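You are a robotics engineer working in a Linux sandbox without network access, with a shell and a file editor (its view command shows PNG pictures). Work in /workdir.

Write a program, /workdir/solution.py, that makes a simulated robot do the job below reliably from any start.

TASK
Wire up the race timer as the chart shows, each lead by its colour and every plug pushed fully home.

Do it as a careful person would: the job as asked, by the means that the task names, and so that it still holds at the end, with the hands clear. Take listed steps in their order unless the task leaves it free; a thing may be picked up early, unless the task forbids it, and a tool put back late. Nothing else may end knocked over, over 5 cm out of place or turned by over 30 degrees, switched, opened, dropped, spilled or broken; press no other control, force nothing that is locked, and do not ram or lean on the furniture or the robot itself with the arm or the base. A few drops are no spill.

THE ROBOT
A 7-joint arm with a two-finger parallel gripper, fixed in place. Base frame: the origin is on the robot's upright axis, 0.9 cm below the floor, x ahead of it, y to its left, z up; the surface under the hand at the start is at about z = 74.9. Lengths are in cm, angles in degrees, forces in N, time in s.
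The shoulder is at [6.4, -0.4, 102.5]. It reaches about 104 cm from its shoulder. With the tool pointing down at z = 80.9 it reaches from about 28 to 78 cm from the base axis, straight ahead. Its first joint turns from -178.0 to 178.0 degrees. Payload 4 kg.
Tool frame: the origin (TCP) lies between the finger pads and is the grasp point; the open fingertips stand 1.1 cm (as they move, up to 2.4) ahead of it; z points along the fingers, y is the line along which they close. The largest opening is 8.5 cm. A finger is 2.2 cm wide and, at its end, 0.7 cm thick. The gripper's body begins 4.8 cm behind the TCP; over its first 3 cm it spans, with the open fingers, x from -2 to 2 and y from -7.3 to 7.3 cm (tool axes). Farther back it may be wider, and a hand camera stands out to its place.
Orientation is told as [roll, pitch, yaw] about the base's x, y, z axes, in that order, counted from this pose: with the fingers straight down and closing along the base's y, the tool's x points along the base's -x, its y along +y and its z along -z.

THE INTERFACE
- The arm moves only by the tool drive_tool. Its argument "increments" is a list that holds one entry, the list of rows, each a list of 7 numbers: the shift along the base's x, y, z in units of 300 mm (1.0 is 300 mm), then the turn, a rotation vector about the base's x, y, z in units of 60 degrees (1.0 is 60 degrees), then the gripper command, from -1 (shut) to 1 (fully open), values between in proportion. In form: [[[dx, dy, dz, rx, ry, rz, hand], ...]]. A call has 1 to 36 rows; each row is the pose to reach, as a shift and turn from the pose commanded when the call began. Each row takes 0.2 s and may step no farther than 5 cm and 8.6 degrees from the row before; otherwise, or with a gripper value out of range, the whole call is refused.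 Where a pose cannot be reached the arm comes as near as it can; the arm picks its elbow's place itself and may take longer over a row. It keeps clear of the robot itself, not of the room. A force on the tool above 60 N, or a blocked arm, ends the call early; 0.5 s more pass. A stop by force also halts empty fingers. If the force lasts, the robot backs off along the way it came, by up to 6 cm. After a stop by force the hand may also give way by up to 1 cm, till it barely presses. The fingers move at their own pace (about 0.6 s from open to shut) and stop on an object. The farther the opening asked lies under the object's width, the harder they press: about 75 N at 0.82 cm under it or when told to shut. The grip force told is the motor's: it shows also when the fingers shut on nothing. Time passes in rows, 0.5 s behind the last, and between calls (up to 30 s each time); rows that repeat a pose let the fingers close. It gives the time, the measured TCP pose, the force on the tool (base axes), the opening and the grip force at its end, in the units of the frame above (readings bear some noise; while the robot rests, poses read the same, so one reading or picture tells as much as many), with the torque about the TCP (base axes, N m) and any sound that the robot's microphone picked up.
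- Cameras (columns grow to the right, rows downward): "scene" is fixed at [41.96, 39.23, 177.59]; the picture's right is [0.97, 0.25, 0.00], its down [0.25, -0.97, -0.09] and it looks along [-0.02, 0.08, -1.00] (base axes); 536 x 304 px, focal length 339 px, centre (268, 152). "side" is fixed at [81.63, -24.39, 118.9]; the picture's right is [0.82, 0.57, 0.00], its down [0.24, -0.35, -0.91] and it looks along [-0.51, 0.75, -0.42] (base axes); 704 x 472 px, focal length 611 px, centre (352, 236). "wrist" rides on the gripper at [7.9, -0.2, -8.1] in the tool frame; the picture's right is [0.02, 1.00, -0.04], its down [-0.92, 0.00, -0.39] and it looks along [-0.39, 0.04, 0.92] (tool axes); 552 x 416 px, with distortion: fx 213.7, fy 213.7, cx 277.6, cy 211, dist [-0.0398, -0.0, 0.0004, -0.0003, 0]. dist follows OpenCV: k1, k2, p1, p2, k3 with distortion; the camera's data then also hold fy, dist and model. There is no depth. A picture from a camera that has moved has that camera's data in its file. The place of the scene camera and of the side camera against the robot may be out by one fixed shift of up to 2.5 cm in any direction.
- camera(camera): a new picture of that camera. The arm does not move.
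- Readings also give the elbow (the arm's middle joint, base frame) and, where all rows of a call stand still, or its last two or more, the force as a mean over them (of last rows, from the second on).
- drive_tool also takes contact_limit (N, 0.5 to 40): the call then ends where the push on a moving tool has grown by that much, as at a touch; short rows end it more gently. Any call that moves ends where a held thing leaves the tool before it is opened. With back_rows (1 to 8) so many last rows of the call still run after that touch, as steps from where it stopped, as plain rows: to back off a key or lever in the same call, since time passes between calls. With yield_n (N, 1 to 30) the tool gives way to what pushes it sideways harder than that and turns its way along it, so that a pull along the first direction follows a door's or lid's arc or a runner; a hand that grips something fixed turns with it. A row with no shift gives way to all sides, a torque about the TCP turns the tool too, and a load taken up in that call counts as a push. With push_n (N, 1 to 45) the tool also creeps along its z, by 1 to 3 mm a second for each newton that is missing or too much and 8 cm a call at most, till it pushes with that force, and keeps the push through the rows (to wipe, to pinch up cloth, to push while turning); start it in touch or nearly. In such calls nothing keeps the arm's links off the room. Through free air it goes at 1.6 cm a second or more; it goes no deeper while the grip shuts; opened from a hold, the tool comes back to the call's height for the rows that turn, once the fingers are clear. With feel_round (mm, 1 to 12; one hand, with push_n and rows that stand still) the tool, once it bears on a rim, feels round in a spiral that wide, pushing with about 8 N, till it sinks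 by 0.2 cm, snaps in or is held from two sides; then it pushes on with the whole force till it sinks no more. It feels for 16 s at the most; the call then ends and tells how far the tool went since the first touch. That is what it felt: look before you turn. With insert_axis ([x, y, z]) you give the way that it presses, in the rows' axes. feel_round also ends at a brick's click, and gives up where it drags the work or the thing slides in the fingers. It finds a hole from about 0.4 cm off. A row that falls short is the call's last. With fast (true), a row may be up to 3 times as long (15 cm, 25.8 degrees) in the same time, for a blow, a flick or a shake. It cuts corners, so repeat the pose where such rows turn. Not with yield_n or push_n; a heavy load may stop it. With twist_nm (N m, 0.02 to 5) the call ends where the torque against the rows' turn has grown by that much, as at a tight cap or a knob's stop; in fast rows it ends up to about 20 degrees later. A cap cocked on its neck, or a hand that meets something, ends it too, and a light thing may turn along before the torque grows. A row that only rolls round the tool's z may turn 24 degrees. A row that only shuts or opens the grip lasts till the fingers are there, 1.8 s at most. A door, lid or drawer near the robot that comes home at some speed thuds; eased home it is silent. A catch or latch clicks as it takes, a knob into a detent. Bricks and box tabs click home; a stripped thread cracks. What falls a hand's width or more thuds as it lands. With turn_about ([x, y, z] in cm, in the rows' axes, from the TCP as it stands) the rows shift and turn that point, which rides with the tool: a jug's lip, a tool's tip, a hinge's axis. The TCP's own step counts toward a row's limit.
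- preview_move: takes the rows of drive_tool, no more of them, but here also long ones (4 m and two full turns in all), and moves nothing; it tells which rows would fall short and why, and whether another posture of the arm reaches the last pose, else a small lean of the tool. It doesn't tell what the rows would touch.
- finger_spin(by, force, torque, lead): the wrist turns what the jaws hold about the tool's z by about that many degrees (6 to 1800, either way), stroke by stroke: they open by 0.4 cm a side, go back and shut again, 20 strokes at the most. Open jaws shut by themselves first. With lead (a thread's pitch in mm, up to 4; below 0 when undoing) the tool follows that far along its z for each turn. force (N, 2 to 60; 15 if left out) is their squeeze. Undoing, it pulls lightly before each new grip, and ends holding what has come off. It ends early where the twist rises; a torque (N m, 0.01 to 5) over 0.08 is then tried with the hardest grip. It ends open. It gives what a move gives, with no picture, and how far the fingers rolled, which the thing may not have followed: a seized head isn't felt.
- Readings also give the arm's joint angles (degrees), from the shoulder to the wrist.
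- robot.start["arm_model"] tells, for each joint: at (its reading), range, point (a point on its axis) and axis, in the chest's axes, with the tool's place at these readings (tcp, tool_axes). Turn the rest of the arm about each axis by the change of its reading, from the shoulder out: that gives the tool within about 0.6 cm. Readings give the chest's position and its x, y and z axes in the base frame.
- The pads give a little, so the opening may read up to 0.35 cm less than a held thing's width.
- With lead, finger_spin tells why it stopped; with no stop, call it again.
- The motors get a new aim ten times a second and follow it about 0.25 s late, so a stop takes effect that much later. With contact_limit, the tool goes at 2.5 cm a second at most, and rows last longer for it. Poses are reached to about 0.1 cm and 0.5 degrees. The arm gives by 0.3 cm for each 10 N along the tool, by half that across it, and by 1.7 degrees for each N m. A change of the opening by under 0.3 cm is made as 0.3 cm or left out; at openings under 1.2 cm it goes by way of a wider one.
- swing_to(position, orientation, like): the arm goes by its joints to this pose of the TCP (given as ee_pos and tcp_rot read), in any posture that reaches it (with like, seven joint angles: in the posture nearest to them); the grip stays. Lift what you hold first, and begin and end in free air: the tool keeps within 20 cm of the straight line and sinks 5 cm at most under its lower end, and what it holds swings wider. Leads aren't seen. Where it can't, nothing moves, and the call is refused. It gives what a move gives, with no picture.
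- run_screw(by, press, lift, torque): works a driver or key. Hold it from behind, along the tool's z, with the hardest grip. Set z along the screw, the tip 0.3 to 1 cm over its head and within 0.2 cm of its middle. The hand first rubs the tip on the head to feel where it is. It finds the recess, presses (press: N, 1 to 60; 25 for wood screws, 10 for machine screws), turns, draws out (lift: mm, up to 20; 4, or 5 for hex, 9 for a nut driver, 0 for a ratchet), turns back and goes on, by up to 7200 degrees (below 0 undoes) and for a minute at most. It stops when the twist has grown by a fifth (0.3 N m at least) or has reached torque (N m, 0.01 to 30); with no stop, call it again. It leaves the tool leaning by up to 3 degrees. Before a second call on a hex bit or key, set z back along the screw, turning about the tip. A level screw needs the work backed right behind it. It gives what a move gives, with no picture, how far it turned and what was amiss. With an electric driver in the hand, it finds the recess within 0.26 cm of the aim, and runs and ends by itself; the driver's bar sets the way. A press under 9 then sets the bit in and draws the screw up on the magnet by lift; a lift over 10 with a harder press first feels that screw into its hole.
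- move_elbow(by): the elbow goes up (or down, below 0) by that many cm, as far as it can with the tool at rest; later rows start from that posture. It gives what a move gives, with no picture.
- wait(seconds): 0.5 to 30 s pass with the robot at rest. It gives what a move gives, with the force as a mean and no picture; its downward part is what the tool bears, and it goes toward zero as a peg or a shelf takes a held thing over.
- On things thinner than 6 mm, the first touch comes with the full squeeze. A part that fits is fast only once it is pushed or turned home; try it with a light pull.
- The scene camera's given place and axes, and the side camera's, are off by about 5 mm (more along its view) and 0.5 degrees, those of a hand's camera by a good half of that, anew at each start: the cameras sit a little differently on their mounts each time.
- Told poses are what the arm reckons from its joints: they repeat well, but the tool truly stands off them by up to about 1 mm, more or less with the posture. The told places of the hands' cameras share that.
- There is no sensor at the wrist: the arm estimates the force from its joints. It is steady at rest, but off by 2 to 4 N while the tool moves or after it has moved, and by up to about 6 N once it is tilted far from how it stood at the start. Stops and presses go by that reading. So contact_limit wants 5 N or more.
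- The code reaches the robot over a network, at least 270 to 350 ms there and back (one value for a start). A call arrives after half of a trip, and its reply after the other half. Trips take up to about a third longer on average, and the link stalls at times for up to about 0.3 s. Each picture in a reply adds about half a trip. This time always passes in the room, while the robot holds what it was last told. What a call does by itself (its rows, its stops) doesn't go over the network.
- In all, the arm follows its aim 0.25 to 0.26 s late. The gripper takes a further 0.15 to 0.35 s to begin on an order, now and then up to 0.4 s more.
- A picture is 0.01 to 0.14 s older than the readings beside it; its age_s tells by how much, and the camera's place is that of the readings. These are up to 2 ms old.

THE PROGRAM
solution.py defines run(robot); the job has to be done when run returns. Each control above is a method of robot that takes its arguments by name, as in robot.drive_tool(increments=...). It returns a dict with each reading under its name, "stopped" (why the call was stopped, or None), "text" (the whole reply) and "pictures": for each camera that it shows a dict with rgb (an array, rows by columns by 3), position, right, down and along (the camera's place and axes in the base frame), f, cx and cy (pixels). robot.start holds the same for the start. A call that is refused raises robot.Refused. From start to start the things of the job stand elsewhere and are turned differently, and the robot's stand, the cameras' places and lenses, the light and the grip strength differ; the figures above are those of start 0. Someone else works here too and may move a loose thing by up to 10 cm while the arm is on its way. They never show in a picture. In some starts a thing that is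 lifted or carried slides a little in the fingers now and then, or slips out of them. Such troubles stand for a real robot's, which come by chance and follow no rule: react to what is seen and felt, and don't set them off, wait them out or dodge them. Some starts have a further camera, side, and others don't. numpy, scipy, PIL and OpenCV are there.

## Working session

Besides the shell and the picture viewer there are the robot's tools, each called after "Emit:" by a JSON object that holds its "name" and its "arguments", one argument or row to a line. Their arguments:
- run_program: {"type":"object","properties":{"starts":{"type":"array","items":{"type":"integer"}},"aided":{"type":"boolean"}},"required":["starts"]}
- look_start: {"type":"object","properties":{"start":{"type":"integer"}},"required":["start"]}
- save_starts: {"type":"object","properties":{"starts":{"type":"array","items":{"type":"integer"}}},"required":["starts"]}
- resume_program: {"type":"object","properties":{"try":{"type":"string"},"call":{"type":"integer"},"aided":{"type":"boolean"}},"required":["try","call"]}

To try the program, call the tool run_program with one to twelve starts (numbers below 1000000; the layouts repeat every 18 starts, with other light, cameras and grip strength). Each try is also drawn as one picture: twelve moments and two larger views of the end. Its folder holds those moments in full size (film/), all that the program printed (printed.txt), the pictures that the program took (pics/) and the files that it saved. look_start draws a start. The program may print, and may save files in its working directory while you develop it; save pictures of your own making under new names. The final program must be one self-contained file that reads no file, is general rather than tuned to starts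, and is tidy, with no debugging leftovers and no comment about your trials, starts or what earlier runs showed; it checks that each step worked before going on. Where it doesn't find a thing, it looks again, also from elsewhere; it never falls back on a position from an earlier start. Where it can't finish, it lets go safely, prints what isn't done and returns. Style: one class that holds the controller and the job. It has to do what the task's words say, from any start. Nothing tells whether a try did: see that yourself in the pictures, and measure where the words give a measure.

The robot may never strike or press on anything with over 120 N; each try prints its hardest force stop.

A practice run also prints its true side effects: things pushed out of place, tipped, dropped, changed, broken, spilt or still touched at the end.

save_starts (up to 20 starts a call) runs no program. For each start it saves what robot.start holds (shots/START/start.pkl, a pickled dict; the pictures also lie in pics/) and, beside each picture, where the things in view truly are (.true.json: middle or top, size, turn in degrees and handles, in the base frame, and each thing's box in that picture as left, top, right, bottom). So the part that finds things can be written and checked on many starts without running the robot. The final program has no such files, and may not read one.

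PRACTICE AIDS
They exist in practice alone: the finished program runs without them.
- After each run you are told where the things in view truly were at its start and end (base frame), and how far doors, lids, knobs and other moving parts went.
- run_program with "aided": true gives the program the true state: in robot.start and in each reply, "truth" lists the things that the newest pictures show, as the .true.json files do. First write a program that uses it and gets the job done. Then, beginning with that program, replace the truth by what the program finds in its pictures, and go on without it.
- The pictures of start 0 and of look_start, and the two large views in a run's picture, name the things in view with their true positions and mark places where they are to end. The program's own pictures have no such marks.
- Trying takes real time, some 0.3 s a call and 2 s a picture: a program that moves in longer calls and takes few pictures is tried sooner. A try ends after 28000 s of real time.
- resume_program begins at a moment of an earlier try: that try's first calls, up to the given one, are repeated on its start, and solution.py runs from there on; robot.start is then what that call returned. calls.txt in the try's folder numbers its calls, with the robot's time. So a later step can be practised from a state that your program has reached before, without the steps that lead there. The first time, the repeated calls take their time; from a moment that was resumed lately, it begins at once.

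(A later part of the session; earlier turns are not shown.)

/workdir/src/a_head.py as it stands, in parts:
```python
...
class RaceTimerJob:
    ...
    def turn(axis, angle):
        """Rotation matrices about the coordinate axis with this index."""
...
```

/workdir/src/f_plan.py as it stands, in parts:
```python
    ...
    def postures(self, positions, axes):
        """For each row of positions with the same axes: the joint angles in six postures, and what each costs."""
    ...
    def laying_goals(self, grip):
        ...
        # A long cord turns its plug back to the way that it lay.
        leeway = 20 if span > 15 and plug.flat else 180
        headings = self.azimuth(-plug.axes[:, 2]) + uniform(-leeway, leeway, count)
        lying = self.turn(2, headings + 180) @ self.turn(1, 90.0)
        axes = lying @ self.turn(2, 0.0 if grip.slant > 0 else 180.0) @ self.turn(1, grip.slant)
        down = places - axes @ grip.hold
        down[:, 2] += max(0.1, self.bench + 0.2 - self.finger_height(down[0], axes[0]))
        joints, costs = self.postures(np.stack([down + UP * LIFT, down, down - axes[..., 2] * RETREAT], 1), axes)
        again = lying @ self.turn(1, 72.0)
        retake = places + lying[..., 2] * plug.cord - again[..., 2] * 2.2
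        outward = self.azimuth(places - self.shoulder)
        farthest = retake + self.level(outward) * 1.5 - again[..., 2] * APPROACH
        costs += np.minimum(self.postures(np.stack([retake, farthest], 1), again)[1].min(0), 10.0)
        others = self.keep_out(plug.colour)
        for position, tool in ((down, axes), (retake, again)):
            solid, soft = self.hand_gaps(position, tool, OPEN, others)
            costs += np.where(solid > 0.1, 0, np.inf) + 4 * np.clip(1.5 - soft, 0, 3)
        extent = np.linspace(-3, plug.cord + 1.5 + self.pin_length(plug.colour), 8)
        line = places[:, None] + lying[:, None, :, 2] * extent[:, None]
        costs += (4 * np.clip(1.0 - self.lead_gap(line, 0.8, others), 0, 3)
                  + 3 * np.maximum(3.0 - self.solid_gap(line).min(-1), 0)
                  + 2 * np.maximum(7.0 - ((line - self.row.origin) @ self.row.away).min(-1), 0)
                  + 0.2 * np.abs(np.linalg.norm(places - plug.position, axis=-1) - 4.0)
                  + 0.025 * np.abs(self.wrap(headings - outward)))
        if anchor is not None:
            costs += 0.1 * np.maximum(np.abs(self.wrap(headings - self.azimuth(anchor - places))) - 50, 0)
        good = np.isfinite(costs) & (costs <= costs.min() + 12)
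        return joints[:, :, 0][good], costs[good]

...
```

```bash
cd /workdir && cat src/g_job.py src/z_tail.py; cat mk.sh
```

```text
    # ------------------------------------------------------------------ finding a plug

    def open_sockets(self, colour):
        return [name for name in self.wiring[colour] if name not in self.seated]

    def look_round(self, middle, distance, sights):
        """Pictures of a place, one for each of these rows of SEARCH_VIEWS."""
        return [self.look_at(middle + self.row.way * aside + self.row.away * beyond, distance, spread=0.3,
                             wish=self.leaning(self.row.heading + turned / 2, tilt) @ self.turn(0, turned / 2))
                for aside, beyond, turned, tilt in sights]

    def locate(self, colour):
        """Looks for the lead's loose plugs, from more and more places until they are all found."""
        wanted, anchor = len(self.open_sockets(colour)), self.anchor_of(colour)
        middle = np.mean([self.sockets[name] for name in self.wiring[colour]], 0) + self.row.away * 13
        if anchor is not None and self.span_of(colour) < 15:
            middle = anchor + self.row.away * 8
        middle[2] = self.bench + 1.0
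        views = self.look_round(middle, 27, SEARCH_VIEWS[:3])
        if self.dragging(views):
            self.shake_off(middle)
            views = self.look_round(middle, 27, SEARCH_VIEWS[:3])
        plugs = self.find_plugs(views, colour, middle, 34)[:wanted]
        for sight in SEARCH_VIEWS[3:]:
            if len(plugs) == wanted or (plugs and len(views) >= 5):
                break
            views += self.look_round(middle, 27, [sight])
            plugs = self.find_plugs(views, colour, middle, 34)[:wanted]
        self.trace_leads(views, middle, 30)
        return plugs, views

    def inspect(self, plug, views):
        """Measures a plug anew from close by, which adds to the views; gives None if it isn't there."""
        earlier = len(views) - 2
        for _ in range(1 if plug.flat else 2):
            views.append(self.look_at(plug.position, 18, views[earlier:], spread=0.5, colour=plug.colour))
        plug = self.plug_at(views, plug.colour, plug.position)
        self.trace_leads(views, plug.position, 14)
        return plug if plug.flaw < 0.33 else None

    def still_there(self, plug):
        """Tells from a new picture whether the plug lies as it was measured."""
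        cutouts = [self.cutout(self.photo(), plug.colour, plug.position, 0.1)]
        shifts = np.array(list(product(np.arange(-1.2, 1.3, 0.2), repeat=2))) @ cutouts[0].axes.T[:2]
        costs = (self.mismatch(cutouts, plug.colour, plug.position + shifts, plug.axes, reach=0.7) ** 2).sum(-1)
        here = costs[np.linalg.norm(shifts, axis=-1) < 0.3].min()
        return here < min(costs.min() + 0.25, 1.5)

    def guess_cord(self, colour):
        """Replaces what was seen of a lead that has been moved by the room that its cord may now take up."""
        tops = [self.sockets[name] + UP * 8.0 for name in self.wiring[colour] if name in self.seated]
        if len(tops) == 1:
            tops.append(tops[0] + self.row.away * 9.0 - UP * 3.0)
        if tops:
            around = np.vstack([np.zeros(3), np.eye(3), -np.eye(3)[:2]]) * 2.5
            self.lead_points[colour] = (self.between(tops, 10)[:, None] + around).reshape(-1, 3)

    # ------------------------------------------------------------------ handling a plug

    def holding(self, grip):
        """Whether the jaws have the plug, by its faces or its edges; a cord is too thin to be told from nothing."""
        return grip.plug.cord > 0 or 1.0 < self.reading["grip_width"] < 2.15

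    def close_on(self, grip):
        """From the posture before a grip, brings the jaws round the plug and shuts them; tells whether they hold it."""
        if grip.opening != self.opening:
            self.drive(opening=grip.opening)
        self.drive(grip.position + grip.axes[:, 2] * 0.25 * (grip.plug.cord > 0), grip.axes, step=0.4, contact_limit=9)
        short = (grip.position - self.aim_position) @ grip.axes[:, 2]
        if short < 0.35:
            self.drive(opening=0.0)
            grip.hold = grip.hold + [0.0, 0.0, max(short, 0.0)]
            if self.holding(grip):
                return True
        self.let_go()
        return False

    def let_go(self, widest=OPEN):
        """Opens the jaws as far as there is room and draws them back."""
        least = max(self.opening, NARROW, min(self.reading["grip_width"], 2.0) + 0.6)
        self.drive(opening=max([least] + [opening for opening in np.arange(widest, least, -0.7)
                                          if self.hand_gaps(self.aim_position, self.aim_axes, opening, [])[0] > 0.1]))
        self.drive(self.aim_position - self.aim_axes[:, 2] * RETREAT, step=0.5, contact_limit=15)
        if self.opening != OPEN:
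            self.drive(opening=OPEN)

    def shake_off(self, place):
        """Frees the hand of a lead that hangs on it, by opening it and turning it to and fro above a place."""
        for turned, height in ((0, 15), (60, 15), (-60, 15), (0, 24)):
            axes = self.leaning(self.azimuth(place - self.shoulder) + turned, 0)
            self.travel(self.inverse(place + UP * height, axes, 0.0, 1))
            self.drive(opening=WIDE)
        self.drive(opening=OPEN)

    def carry(self, move):
        """Lifts the plug and takes it along its route; where that fails, it is put back."""
        self.drive(self.aim_position + UP * LIFT, step=1.0)
        for passed, joints in enumerate(move.route[1:], 1):
            if not (self.holding(move.grip) and self.swing(joints) and self.holding(move.grip)):
                self.lay_down(move.grip, move.route[:passed][::-1])
                return False
        return True

    def lay_down(self, grip, route=()):
        """Takes the plug along a route, if it is still in the hand, lowers it and lets go."""
        if all(self.holding(grip) and self.swing(joints) for joints in route) and self.holding(grip):
            self.drive(self.aim_position - UP * LIFT, step=0.4, contact_limit=8)
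        self.let_go(WIDE)

    def follow_slide(self, grip):
        """Looks at the held plug and brings the grip up to date if the plug has moved between the jaws."""
        hold, slant, flaw = self.fit_held(self.photo(), grip)
        hold[1] = 0.0
        turned = abs(slant - grip.slant) > 11 and grip.slant > 55 and self.reading["grip_width"] < 1.7
        if flaw < 0.35 and (turned or np.linalg.norm(hold - grip.hold) > 0.15):
            grip.hold, grip.slant = hold, slant if turned else grip.slant

    def finger_room(self):
        """How far the fingers are above the housings."""
        return self.finger_height(*self.measured_pose()) - self.row.origin[2]

    def press(self, grip, idle, limit):
        """Pushes down step by step, giving way sideways, up to a force or until the plug has snapped in and bears."""
        for _ in range(20):
            force, snapped = self.force() - idle, self.snapped
            needed = 20.0 if snapped else limit
            sideways = force * [0.02, 0.02, 0.0] * (force[2] > 6.0)
            self.drive(self.aim_position + sideways - UP * np.clip(0.035 * (needed + 3 - force[2]), 0.12, 0.5))
            if (snapped == self.snapped and self.force()[2] - idle[2] > needed
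                    or self.finger_room() < -0.05 or not self.holding(grip)):
                break

    def ease_off(self):
        """Takes the push off without pulling."""
        self.drive(self.measured_pose()[0] - UP * 0.1)

    def push_home(self, grip, name, idle):
        """Pushes a plug that stands in its socket home, with a new grip if it jams; tells whether it snapped in."""
        axes = self.leaning(self.azimuth(self.aim_axes[:, 2]), grip.slant)
        for regrip in (False, True, True):
            if regrip:
                grip.hold = UP * 1.5 + self.turn(1, -grip.slant)[:, 2] * 0.35
                self.drive(opening=OPEN)
                self.drive(self.seat_of(name) + UP * 0.5 * (not self.snapped) - axes @ grip.hold, axes, step=0.4,
                           contact_limit=12)
                self.drive(opening=0.0)
            if not self.holding(grip):
                return False
            self.press(grip, idle, 44)
            clean = self.snapped and self.finger_room() > 0.25
            self.ease_off()
            if clean and self.snapped:
                break
        return self.snapped

    def insert(self, grip, name, home, axes):
        """Lowers the held plug to where the tool has it home, feeling for the hole if need be; tells whether it took."""
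        pin = self.pin_length(grip.colour)

        def on_rim():
            return not self.snapped and self.measured_pose()[0][2] - home[2] > max(pin - 0.6, 0.6 * pin)

        self.drive(home + UP * (pin + 1.2), axes, step=1.0)
        self.aim_position, self.aim_axes = self.measured_pose()
        if not (self.drive(home + UP * (pin + 0.6), axes) and self.holding(grip)):
            return False
        idle, self.snapped = self.force(), False
        self.press(grip, idle, 15)
        if on_rim() and self.holding(grip):
            self.ease_off()
            self.drive(rest=5, push_n=12, feel_round=7, insert_axis=[0, 0, -1])
        if on_rim():
            self.ease_off()
            return False
        return self.push_home(grip, name, idle)

    def plug_in(self, move):
        """Puts the held plug into its socket and pushes it home; one that doesn't take is laid back."""
        grip, name = move.grip, move.socket
        waiting, heading = (self.aim_position, self.aim_axes), self.azimuth(self.aim_axes[:, 2])
        for ahead in (0.0, -0.5, 0.5):
            self.follow_slide(grip)
            axes = self.leaning(heading, grip.slant)
            home = self.seat_of(name) - axes @ grip.hold + self.level(heading) * ahead
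            joints = self.inverse_near(home, axes, self.joints())
            if not (self.joint_room(joints) > 0 and self.posture_gaps(joints, HOLDING, [])[0] > -0.3):
                break
            if self.insert(grip, name, home, axes):
                self.seated[name] = grip.colour
                self.seated_axes[name] = axes @ self.turn(1, -grip.slant)
                self.tried.clear()
                self.let_go()
                return
            if not self.holding(grip):
                break
            self.drive(np.array([*self.aim_position[:2], waiting[0][2] + 0.5]), step=0.5)
            self.aim_position, self.aim_axes = self.measured_pose()
            self.drive(*waiting, step=1.0)
        self.lay_down(grip, move.route[-2::-1])

    def confirm(self, name):
        """Makes sure of a plug that may have come loose: it is pressed home again, or its socket counts as open."""
        colour, seat = self.seated[name], self.seat_of(name)
        views = self.look_round(seat, 22, SEARCH_VIEWS[:3])
        self.trace_leads(views, seat, 20)
        gone = self.vacant(name, views)
        del self.seated[name]
        if gone:
            return
        plug = Record(colour=colour, position=seat + UP * 0.3, axes=self.seated_axes[name], cord=0.0)
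        grips = self.best_grips(plug, SLANT_COSTS, 3)
        grip = next((grip for grip in grips if self.travel(grip.before) and self.close_on(grip)), None)
        if grip:
            self.snapped = False
            self.press(grip, self.force(), 42)
            self.ease_off()
        self.seated[name] = colour
        if grip:
            self.let_go()

    def next_move(self, colour):
        """Looks at the lead and plans what to do with it next; what has been tried in vain counts as costlier."""
        names = self.open_sockets(colour)
        plugs, views = self.locate(colour)
        pairs = min((list(zip(plugs, order)) for order in permutations(names)),
                    key=lambda pairs: sum(((plug.position - self.sockets[name]) ** 2).sum() for plug, name in pairs))
        moves, measured = [], []

        def consider(move, kind, extra):
            if move:
                move.kind = kind
                move.cost += extra + max(move.grip.cost - 12, 0) + 9 * self.tried[colour, kind]
                moves.append(move)

        def none_under(cost):
            return all(move.cost >= cost for move in moves)

        for plug, name in sorted(pairs, key=lambda pair: names.index(pair[1])):
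            plug = self.inspect(plug, views) if none_under(23) else None
            if plug:
                measured.append(plug)
                consider(self.plan_seating(plug, name), name, 8 * names.index(name))
        for plug in measured:
            if none_under(28):
                consider(self.plan_laying(plug), "laying", 22)
            if none_under(36):
                consider(self.plan_cord_pull(colour, plug), "pull", 22)
        if not measured:
            self.tried[colour, "search"] += 1
            if self.tried[colour, "search"] > 1:
                consider(self.plan_cord_pull(colour, next(iter(plugs), None)), "pull", 0)
        return min(moves, key=lambda move: move.cost, default=None)

    def serve(self, colour):
        """One attempt to get the lead's next plug in, or at least to where it can be taken better."""
        move = self.next_move(colour)
        if not move:
            return
        self.tried[colour, move.kind] += 1
        grip = move.grip
        if not (self.travel(grip.before) and (grip.plug.cord or self.still_there(grip.plug)) and self.close_on(grip)):
            return
        if self.carry(move):
            if move.socket:
                self.plug_in(move)
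            else:
                self.lay_down(grip)
        self.guess_cord(colour)

    # ------------------------------------------------------------------ the job

    def settle_doubts(self):
        for name in sorted(self.doubtful):
            self.doubtful.discard(name)
            if name in self.seated:
                self.confirm(name)

    def check_sockets(self):
        """Looks along the row for plugs that are no longer in their sockets."""
        for along in (30, 13, -13, -30):
            middle = self.row.origin + self.row.way * along
            views = self.look_round(middle, 26, SEARCH_VIEWS[:3])
            self.trace_leads(views, middle, 20)
            self.doubtful |= {name for name in self.seated if abs(SOCKETS[name] - along) < 8 and self.vacant(name, views)}
        self.settle_doubts()

    def run(self):
        self.drive(opening=OPEN)
        if not self.survey():
            print("Not done: the timer's sockets or the chart were not found, so nothing is wired.")
            return
        for _ in range(3):
            # The short leads go first, as the long ones arch over them.
            for colour in sorted(self.wiring, key=self.span_of):
                for _ in range(10):
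                    if self.open_sockets(colour):
                        self.serve(colour)
                        self.settle_doubts()
            self.check_sockets()
            if len(self.seated) == len(SOCKETS) and not self.doubtful:
                break
        self.look_at(self.row.origin, 45, spread=0.2, wish=self.leaning(self.row.heading, 12))
        for colour, names in self.wiring.items():
            for name in names:
                if name not in self.seated or name in self.doubtful:
                    print(f"Not done: the {colour} lead is not home in socket {name}.")

def run(robot):
    RaceTimerJob(robot).run()
cat src/[a-y]_*.py dev.py ${1:-exp.py} > solution.py; cat src/[a-y]_*.py dev.py > core.py; python3 -m py_compile solution.py
```

```bash
cd /workdir && cat dev.py exp.py t25.py b3.sh tab.py; sed -n 1,80p ld.py
```

```text
import pickle, time, os
np.set_printoptions(precision=2,suppress=True,linewidth=220)
_print=print
_logf=[]
def dprint(*a):
    if not _logf: _logf.append(open('dev.txt','w'))
    _print(*a,file=_logf[0],flush=True)
class Spy:
    def __init__(s,robot):
        s.r=robot; s.start=dict(robot.start); s.Refused=robot.Refused; s.truth=robot.start.get('truth'); s.n=0; s.t=0; s.wall=0
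    def __getattr__(s,name):
        f=getattr(s.r,name)
        def g(**kw):
            t=time.time(); s.n+=1
            try: l=f(**kw)
            except s.Refused as e:
                dprint('  #%d REFUSED'%s.n,name,e,np.array(kw.get('like',[]))); raise
            s.wall+=time.time()-t
            if l.get('truth'): s.truth=l['truth']
            if 'ee_pos' in l:
                s.t=l['time_s']
                ex={k:v for k,v in l.items() if k not in ('text','truth','pictures','time_s','ee_pos','tcp_rot','wrist_force','ft_torque','grip_width','gripper_force','joint angles','elbow','chest position','chest axes','mean force') and v is not None and not k.startswith(('joints allow','stopped in'))}
                if 'stopped' in ex: ex['stopped']=ex['stopped'].split('; the comm')[0]
                dprint('  #%d'%s.n,name[:5],'t',l['time_s'],l['ee_pos'],'F',l['wrist_force'],'g',l['grip_width'],'q',np.round(l['joint angles']).astype(int).tolist(),('dq %.0f'%np.abs(np.array(kw['like'])-l['joint angles']).max()) if 'like' in kw else '',{k:v for k,v in kw.items() if k in('contact_limit','push_n','feel_round')} or '',ex or '')
            return l
        return g
class Dev(RaceTimerJob):
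    def __init__(s,robot):
        s.log=[]; s.tag=''
        globals()['print']=lambda *a:(_print(*a),dprint(*a))
        super().__init__(Spy(robot))
    def photo(s):
        v=super().photo(); s.log.append(dict(view=dict(vars(v)),n=s.robot.n,tag=s.tag,truth=s.robot.truth)); dprint('  #%d photo %d'%(s.robot.n,len(s.log)-1)); v.index=len(s.log)-1; return v
    def dump(s):
        st={k:v for k,v in vars(s).items() if k not in('robot','log','pixel_rays')}
        pickle.dump(dict(log=s.log,state=st,start=s.robot.start),open('log.pkl','wb'))
        print('robot wall %.0f cpu %.0f'%(s.robot.wall,time.process_time()))
class Exp(Dev):
    def true(s,colour):
        return [t for t in s.robot.truth or [] if t['name']==colour+' plug']
    def nearest(s,colour,p):
        T=s.true(colour)
        return min(T,key=lambda t:np.linalg.norm(np.array(t['centre'])-p)) if T else None
    def rowp(s,p): return (p-s.row.origin)@s.row.axes
    def desc(s,p):
        if p is None: return 'None'
        c=p.position+p.axes[:,2]*(PINS[p.colour][0]-0.9)/2*s.row.size; t=s.nearest(p.colour,c)
        return '%s %s az%.0f tilt%.0f flat=%d flaw %.2f'%(p.colour,s.rowp(p.position),s.wrap(s.azimuth(p.axes[:,2])-s.row.heading),np.degrees(np.arccos(-p.axes[2,2])),p.flat,p.flaw)+(' err %s truetilt %s'%(c-t['centre'],t.get('tilt')) if t else '')
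    def locate(s,colour):
        s.tag='loc '+colour; P,V=super().locate(colour); dprint('LOCATE',colour,'views %d..%d'%(V[0].index,V[-1].index),'t',s.robot.t,*['\n     '+s.desc(p) for p in P]); return P,V
    def inspect(s,*a):
        s.tag='insp'; p=super().inspect(*a); dprint('INSPECT',s.desc(p)); s.log[-1]['plug']=p
        s.log[-1]['state']=pickle.dumps({k:getattr(s,k) for k in ('seated','seated_axes','lead_points','tried')}); return p
    def still_there(s,plug):
        s.tag='still'; r=super().still_there(plug); s.log[-1]['plug']=plug; dprint('STILL',r,'photo',len(s.log)-1,s.desc(plug).split('flaw')[1]); return r
    def close_on(s,g):
        r=super().close_on(g); dprint('TAKE',r); return r
    def dmove(s,p):
        if not p: return None
        pos,ax,_=s.forward(p.route[-1])
        return 'socket %s cost %.1f/%.1f slant %d hold %s open %.1f toolz %s -> at %s head %.0f legs %d'%(p.socket,p.grip.cost,p.cost,p.grip.slant,p.grip.hold,p.grip.opening,p.grip.axes[:,2]@s.row.axes,s.rowp(pos+ax@p.grip.hold),s.wrap(s.azimuth(ax[:,2] if p.socket else ax[:,0])-s.row.heading),len(p.route)-1)
    def plan_seating(s,plug,name):
        p=super().plan_seating(plug,name); dprint('PLAN',name,s.dmove(p)); return p
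    def next_move(s,c):
        p=super().next_move(c); dprint('CHOSEN',p and p.kind,s.dmove(p) if p and not p.socket else ''); return p
    def confirm(s,name):
        s.tag='confirm'; super().confirm(name); print('CONFIRM',name,name in s.seated,s.snapped)
    def dragging(s,V):
        r=super().dragging(V)
        if r: print('DRAGGING',V[0].index)
        return r
    def check_sockets(s):
        s.tag='check'; dprint('CHECK'); super().check_sockets()
    def travel(s,g):
        r=super().travel(g)
        if not r: dprint('TRAVEL failed',s.joints(),g)
        return r
    def plan_cord_pull(s,*a):
        p=super().plan_cord_pull(*a); dprint('CORDPULL',s.dmove(p)); return p
    def carry(s,move):
        r=super().carry(move); dprint('CARRY',r); return r
    def lay_down(s,*a):
        dprint('LAYDOWN'); return super().lay_down(*a)
    def fit_held(s,view,grip):
        r=super().fit_held(view,grip); s.log[-1]['grip']=Record(**vars(grip)); s.log[-1]['tag']='held'
        pos,ax=view.tool; t=s.nearest(grip.colour,pos); tr=''
        if t:
            a=s.level(t['yaw']-90.); ti=np.radians(t['tilt']); d=a*np.sin(ti)-UP*np.cos(ti)
            tr='true %s tilt %s'%((np.array(t['centre'])-d*(PINS[grip.colour][0]-0.9)/2*s.row.size-pos)@ax,t['tilt'])
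        dprint('HELD photo',view.index,grip.hold,grip.slant,'-> %s %.0f flaw %.2f'%r,tr); return r
    def press(s,grip,idle,limit):
        r=super().press(grip,idle,limit); dprint('PRESS',limit,s.snapped,'tool-home',s.measured_pose()[0]-s.home,'room %.2f'%s.finger_room()); return r
    def insert(s,grip,name,home,axes):
        s.home=home; r=super().insert(grip,name,home,axes); dprint('INSERT',r); return r
    def plug_in(s,move):
        s.tag='in'; r=super().plug_in(move); name=move.socket; c=move.grip.colour
        s.tag='after'; s.photo(); t=s.nearest(c,s.seat_of(name))
        dprint('AFTER',name,'true body bottom - ring',t and np.array(t['centre'])-s.sockets[name]+UP*((PINS[c][0]-0.9)/2-1.5)*s.row.size,t and t.get('tilt'))
        dprint(name,name in s.seated,'t',s.robot.t,'call',s.robot.n)
        if name not in s.seated: print(name,'failed')
def run(robot):
    j=Exp(robot)
    try: j.run()
    finally: j.dump()
from ld import *
for d in sys.argv[1:]:
    old=[l for l in open(d+'/dev.txt') if l.startswith('PLAN')]
    for (j,p,name,k),o in zip(cases(d),old):
        p.cord=0.; t=time.time(); m=j.plan_seating(p,name)
        def f(m):
            if not m: return 'None'
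            pos,ax,_=j.forward(m.route[-1]); return '%.0f/%.0f s%d h%.0f'%(m.grip.cost,m.cost,m.grip.slant,j.wrap(j.azimuth(ax[:,2])-j.row.heading))+('' if m.socket else ' to %s'%rowp(j,pos+ax@m.grip.hold)[:2].round())
        if not m or m.cost>23 or 'socket None' in o:
            print(d.split('start')[1],k,name,rowp(j,p.position)[:2].round(),'az%.0f'%j.wrap(j.azimuth(p.axes[:,2])-j.row.heading),'old',' '.join(o.split()[3:8]),'| seat',f(m),*(['| lay',f(j.plan_laying(p)),'| pull',f(j.plan_cord_pull(p.colour,p))] if not m or m.cost>28 else []),'%.0fs'%(time.time()-t))
./b2.sh $1 ${2:-170} | grep -v "^ [a-z]* \[" | sed -E 's/ open 2.8//; s/toolz \[[^]]*\] //; s/ legs.*//; s/views //'
import sys,re,glob
import numpy as np
def vec(s): return np.array([float(x) for x in s.replace(',',' ').split()])
for d in sys.argv[1:]:
    L=open(d+'/dev.txt').read().split('\n'); out=''
    for l in L:
        if l.startswith('PLAN'): name=l.split()[1]; m=re.search(r'head (-?\d+)',l); head=m.group(1) if m else ''
        if l.startswith('HELD'):
            m=re.match(r'HELD photo (\d+) \[(.*?)\] (\S+) -> \[(.*?)\] (\S+) flaw (\S+) ?(?:true \[(.*?)\] tilt (\S+))?',l)
            h,f=vec(m.group(2)),vec(m.group(4))
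            out='%s %-7s p%-3s h%-4s s%2.0f z%.1f fit%+.2f,%+.2f,%+.2f %+3.0f f%s'%(d.split('start')[1],name,m.group(1),head,float(m.group(3)),h[2],*(f-h),float(m.group(5))-float(m.group(3)),m.group(6))
            if m.group(7): out+=' tr%+.2f,%+.2f,%+.2f t%s'%(*(vec(m.group(7))-h),m.group(8))
        if 'feel_round' in l: out+=' FEEL'
        if 'snap' in l:
            m=re.search(r'F \[(.*?)\]',l); out+=' snap%.0f'%vec(m.group(1))[2]
        if l.startswith('PRESS'):
            m=re.match(r'PRESS (\d+) (\w+) tool-home \[(.*?)\]',l); out+=' |%.2f'%vec(m.group(3))[2]
        if l.startswith('INSERT'): print(out,l.split()[1][0]); out=''
        if l.startswith('AFTER') and out: print(out,'ABORT'); out=''
from core import *
from mont import mont
import sys,glob
def load(d):
    D=pickle.load(open(d+'/log.pkl','rb'))
    j=RaceTimerJob(Record(start=D['start'],Refused=Exception)); vars(j).update(D['state']); j.set_row(j.row.origin,j.row.way,j.row.size)
    V=[]
    for k,l in enumerate(D['log']):
        v=Record(**l['view']); v.tag=l['tag']; v.truth=l['truth']; v.n=l['n']; v.index=k; v.layers=None; j.place_view(v,j.mount_error); V.append(v)
    return j,V
if __name__=='__main__':
    j,V=load(sys.argv[1]); 
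    if len(sys.argv)>2: V=eval('V[%s]'%sys.argv[2]) if ':' in sys.argv[2] else [V[int(k)] for k in sys.argv[2].split(',')]
    mont([v.rgb for v in V],3 if len(V)<=9 else 4,'v/a.png',['%d %s'%(v.index,v.tag) for v in V])
RUNS=sorted(glob.glob('runs/00[78]_*'),key=lambda d:int(d.split('start')[1]))
def true_plugs(j,V):
    out=[]
    for v in V:
        for t in v.truth or []:
            if 'plug' in t['name'] and all(np.linalg.norm(np.array(t['centre'])-o.raw)>1 for o in out):
                c=t['name'].split()[0]; a=j.level(t['yaw']-90.); ti=np.radians(t['tilt']); d=a*np.sin(ti)-UP*np.cos(ti)
                y=np.cross(UP,a)
                out.append(Record(colour=c,raw=np.array(t['centre']),position=np.array(t['centre'])-d*(PINS[c][0]-0.9)/2*j.row.size,axes=np.array([np.cross(y,d),y,d]).T,size=t['size'],tilt=t['tilt']))
    return out
def show_layer(j,v,c,plugs=()):
    L=j.layer(v,c); im=(v.rgb*0.6).astype(np.uint8)
    im[~L.known]=(90,0,90); im[L.clear<500]//=2; im[L.faint]=(0,160,160); 
    a=(L.cover*L.known)[...,None]; im=(im*(1-a)+255*a).astype(np.uint8)
    for p in plugs: draw(j,v,im,p)
    return im
def draw(j,v,im,p,s=1,o=(0,0),col=(255,0,255)):
    h=BODY_HALF*j.row.size; P=np.vstack([np.array(list(product((-1,1),repeat=3)))*h,[0,0,h[2]],[0,0,h[2]+PINS[p.colour][0]*j.row.size]])
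    px=(j.project(v,p.position+P@p.axes.T)[0]-o+.5)*s-.5
    for a,b in [(a,a+st) for st in(1,2,4) for a in range(8) if not a&st]+[(8,9)]:
        cv2.line(im,tuple((px[a]*16).astype(int).tolist()),tuple((px[b]*16).astype(int).tolist()),col,1,cv2.LINE_AA,4)
def cases(d):
    """(job, plug, name, photo index) for every inspected plug of a run, with the job's state as it was"""
    D=pickle.load(open(d+'/log.pkl','rb'))
    j=RaceTimerJob(Record(start=D['start'],Refused=Exception)); vars(j).update(D['state']); j.set_row(j.row.origin,j.row.way,j.row.size)
    names=[l.split()[1] for l in open(d+'/dev.txt') if l.startswith('PLAN')]
    for k,l in enumerate(D['log']):
        if 'state' in l and l['plug'] is not None:
            vars(j).update(pickle.loads(l['state'])); yield j,l['plug'],names.pop(0),k
def rowp(j,p): return (p-j.row.origin)@j.row.axes
```

```bash
cd /workdir && export OMP_NUM_THREADS=1 OPENBLAS_NUM_THREADS=1 && python3 - <<'E'
p='src/f_plan.py'; s=open(p).read()
s=s.replace("""        costs += np.minimum(self.postures(np.stack([retake, farthest], 1), again)[1].min(0), 10.0)
""","""        costs += np.minimum(self.postures(np.stack([retake, farthest], 1), again)[1].min(0),
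                            12 + 0.6 * np.maximum(np.linalg.norm(places - self.shoulder, axis=-1) - 65, 0))
""")
open(p,'w').write(s)
E
./mk.sh; (timeout 550 python3 t25.py runs/011_start7 runs/011_start1 > /tmp/a.txt &  timeout 550 python3 t25.py runs/011_start9 runs/011_start8 > /tmp/b.txt; wait); cat /tmp/a.txt /tmp/b.txt
```

```text
7 27 DISPLAY [  7. -25.] az162 old None cost 0.4/10.0 slant 95 | seat 4/20 s83 h-10 1s
7 32 DISPLAY [  9. -23.] az-133 old DISPLAY cost 24.0/33.5 slant 58 | seat 15/25 s72 h-55 1s
7 61 GOAL [ 15. -38.] az173 old None cost 2.3/12.5 slant 110 | seat None | lay 2/25 s110 h-13 to [ 12. -12.] | pull 5/14 s-130 h62 to [ 11. -26.] 6s
1 43 START [17. 33.] az166 old None cost 1.6/9.0 slant 95 | seat None | lay 0/8 s-95 h-18 to [12. 19.] | pull 1/7 s-110 h-50 to [13. 28.] 7s
1 49 START [13. 25.] az-166 old None cost 0.4/6.9 slant 80 | seat None | lay 0/5 s80 h-163 to [12. 11.] | pull 1/6 s110 h70 to [11. 25.] 7s
1 54 START [13. 22.] az172 old None cost 0.4/5.7 slant 95 | seat None | lay 0/3 s-95 h-12 to [12. 17.] | pull 0/5 s-80 h94 to [20. 21.] 7s
1 59 START [11. 21.] az-180 old None cost 0.4/6.1 slant -80 | seat None | lay 0/3 s-80 h168 to [12. 17.] | pull 1/4 s110 h40 to [14. 16.] 7s
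1 87 START [-4.  2.] az142 old START cost 22.9/39.3 slant 40 | seat 21/35 s58 h20 | lay 13/23 s95 h85 to [10.  1.] | pull 1/7 s-110 h83 to [8. 1.] 10s
9 19 D [  6. -25.] az-122 old D cost 25.6/32.8 slant 30 | seat 25/32 s30 h-60 | lay None | pull 5/12 s-50 h-88 to [  9. -32.] 7s
9 25 D [  6. -27.] az-122 old  | seat None | lay None | pull 1/10 s65 h81 to [  9. -19.] 7s
9 30 D [  6. -28.] az-85 old  | seat None | lay None | pull 1/8 s50 h83 to [  7. -17.] 8s
9 58 GOAL [ 18. -34.] az-178 old None cost 1.9/13.7 slant -110 | seat None | lay 2/21 s-110 h22 to [10. -2.] | pull 5/14 s-110 h66 to [ 10. -30.] 5s
9 106 GOAL [  1. -31.] az172 old  | seat None | lay None | pull 1/9 s-95 h69 to [ 11. -30.] 8s
9 117 START [19. 41.] az161 old None cost 5.1/13.9 slant 110 | seat 20/32 s83 h40 | lay 5/16 s110 h-39 to [11. 19.] | pull 6/14 s130 h-55 to [12. 27.] 8s
9 121 START [19. 41.] az161 old None cost 5.0/13.9 slant 110 | seat 18/30 s83 h40 | lay 5/15 s110 h-39 to [11. 17.] | pull 9/18 s130 h-61 to [13. 25.] 7s
9 125 START [19. 41.] az161 old None cost 4.5/13.5 slant 110 | seat None | lay 4/15 s110 h-38 to [10. 20.] | pull 6/14 s-130 h-55 to [11. 25.] 6s
8 62 START [19. 34.] az172 old None cost 2.9/11.5 slant -95 | seat None | lay 1/8 s95 h-17 to [11. 18.] | pull 8/15 s-110 h-31 to [16. 20.] 6s
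8 67 START [19. 34.] az172 old None cost 3.0/11.3 slant -95 | seat None | lay 2/8 s95 h-13 to [11. 19.] | pull 1/7 s-110 h-41 to [13. 25.] 7s
8 72 START [11. 19.] az-170 old None cost 0.4/6.5 slant 80 | seat None | lay 0/3 s95 h14 to [12. 12.] | pull 0/4 s-95 h-16 to [19. 12.] 7s
8 77 START [14. 17.] az171 old None cost 0.4/5.0 slant 95 | seat None | lay 0/3 s80 h171 to [12. 13.] | pull 0/3 s95 h-10 to [16. 12.] 7s
8 83 START [13. 17.] az177 old  | seat None | lay 0/2 s95 h-2 to [12. 12.] | pull 0/3 s-95 h-13 to [17. 12.] 7s
8 93 START [13. 19.] az-86 old START cost 3.6/28.3 slant 65 | seat 5/24 s58 h140 1s
8 101 GOAL [ 17. -37.] az145 old None cost 0.4/8.2 slant 95 | seat 3/16 s88 h-10 0s
```

```bash
cd /workdir && export OMP_NUM_THREADS=1 OPENBLAS_NUM_THREADS=1 && python3 - <<'E'
p='src/f_plan.py'; s=open(p).read()
s=s.replace("again = lying @ self.turn(1, 72.0)","again = lying @ self.turn(1, 78.0)")
s=s.replace("+ 0.2 * np.abs(np.linalg.norm(places - plug.position, axis=-1) - 4.0)","+ 0.025 * (np.linalg.norm(places - plug.position, axis=-1) - 5.0) ** 2")
open(p,'w').write(s)
E
./mk.sh; (timeout 550 python3 t25.py runs/011_start7 runs/011_start1 > /tmp/a.txt &  timeout 550 python3 t25.py runs/011_start9 runs/011_start8 > /tmp/b.txt; wait); cat /tmp/a.txt /tmp/b.txt | sed -E 's/old.*\| seat/seat/'
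```

```text
7 27 DISPLAY [  7. -25.] az162 seat 4/20 s83 h-10 1s
7 32 DISPLAY [  9. -23.] az-133 seat 15/25 s72 h-55 1s
7 61 GOAL [ 15. -38.] az173 seat None | lay 2/23 s110 h-20 to [ 11. -32.] | pull 5/14 s-130 h62 to [ 11. -26.] 6s
1 43 START [17. 33.] az166 seat None | lay 0/4 s-95 h-15 to [12. 26.] | pull 1/5 s-110 h15 to [15. 22.] 7s
1 49 START [13. 25.] az-166 seat None | lay 0/2 s95 h18 to [12. 20.] | pull 1/4 s110 h25 to [16. 17.] 7s
1 54 START [13. 22.] az172 seat None | lay 0/2 s95 h-5 to [12. 16.] | pull 0/5 s-80 h84 to [16. 17.] 7s
1 59 START [11. 21.] az-180 seat None | lay 0/2 s80 h-173 to [12. 15.] | pull 1/2 s110 h25 to [15. 21.] 8s
1 87 START [-4.  2.] az142 seat 21/35 s58 h20 | lay 13/23 s-95 h74 to [9. 1.] | pull 1/6 s-110 h83 to [8. 1.] 10s
9 19 D [  6. -25.] az-122 seat 25/32 s30 h-60 | lay None | pull 5/12 s-50 h-88 to [  9. -32.] 8s
9 25 D [  6. -27.] az-122 seat None | lay None | pull 1/9 s-65 h93 to [  8. -18.] 7s
9 30 D [  6. -28.] az-85 seat None | lay None | pull 1/8 s50 h80 to [  9. -19.] 8s
9 58 GOAL [ 18. -34.] az-178 seat None | lay 2/15 s110 h14 to [ 12. -14.] | pull 5/13 s-110 h66 to [ 10. -30.] 5s
9 106 GOAL [  1. -31.] az172 seat None | lay None | pull 1/8 s-95 h69 to [ 11. -30.] 8s
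9 117 START [19. 41.] az161 seat 20/32 s83 h40 | lay 5/14 s110 h-39 to [12. 27.] | pull 6/13 s130 h-57 to [12. 31.] 8s
9 121 START [19. 41.] az161 seat 18/30 s83 h40 | lay 6/16 s130 h-38 to [11. 26.] | pull 9/18 s-130 h-68 to [11. 29.] 6s
9 125 START [19. 41.] az161 seat None | lay 4/14 s-110 h-38 to [12. 27.] | pull 6/14 s130 h-69 to [10. 30.] 5s
8 62 START [19. 34.] az172 seat None | lay 1/5 s95 h-21 to [11. 29.] | pull 8/13 s110 h-35 to [16. 27.] 7s
8 67 START [19. 34.] az172 seat None | lay 2/6 s-95 h-21 to [12. 27.] | pull 1/6 s110 h18 to [14. 22.] 6s
8 72 START [11. 19.] az-170 seat None | lay 0/2 s95 h10 to [12. 14.] | pull 0/2 s95 h9 to [17. 17.] 7s
8 77 START [14. 17.] az171 seat None | lay 0/2 s95 h-7 to [12. 12.] | pull 0/2 s95 h-2 to [16. 15.] 7s
8 83 START [13. 17.] az177 seat None | lay 0/2 s95 h-2 to [12. 12.] | pull 0/2 s95 h5 to [17. 12.] 8s
8 93 START [13. 19.] az-86 seat 5/24 s58 h140 1s
8 101 GOAL [ 17. -37.] az145 seat 3/16 s88 h-10 1s
```

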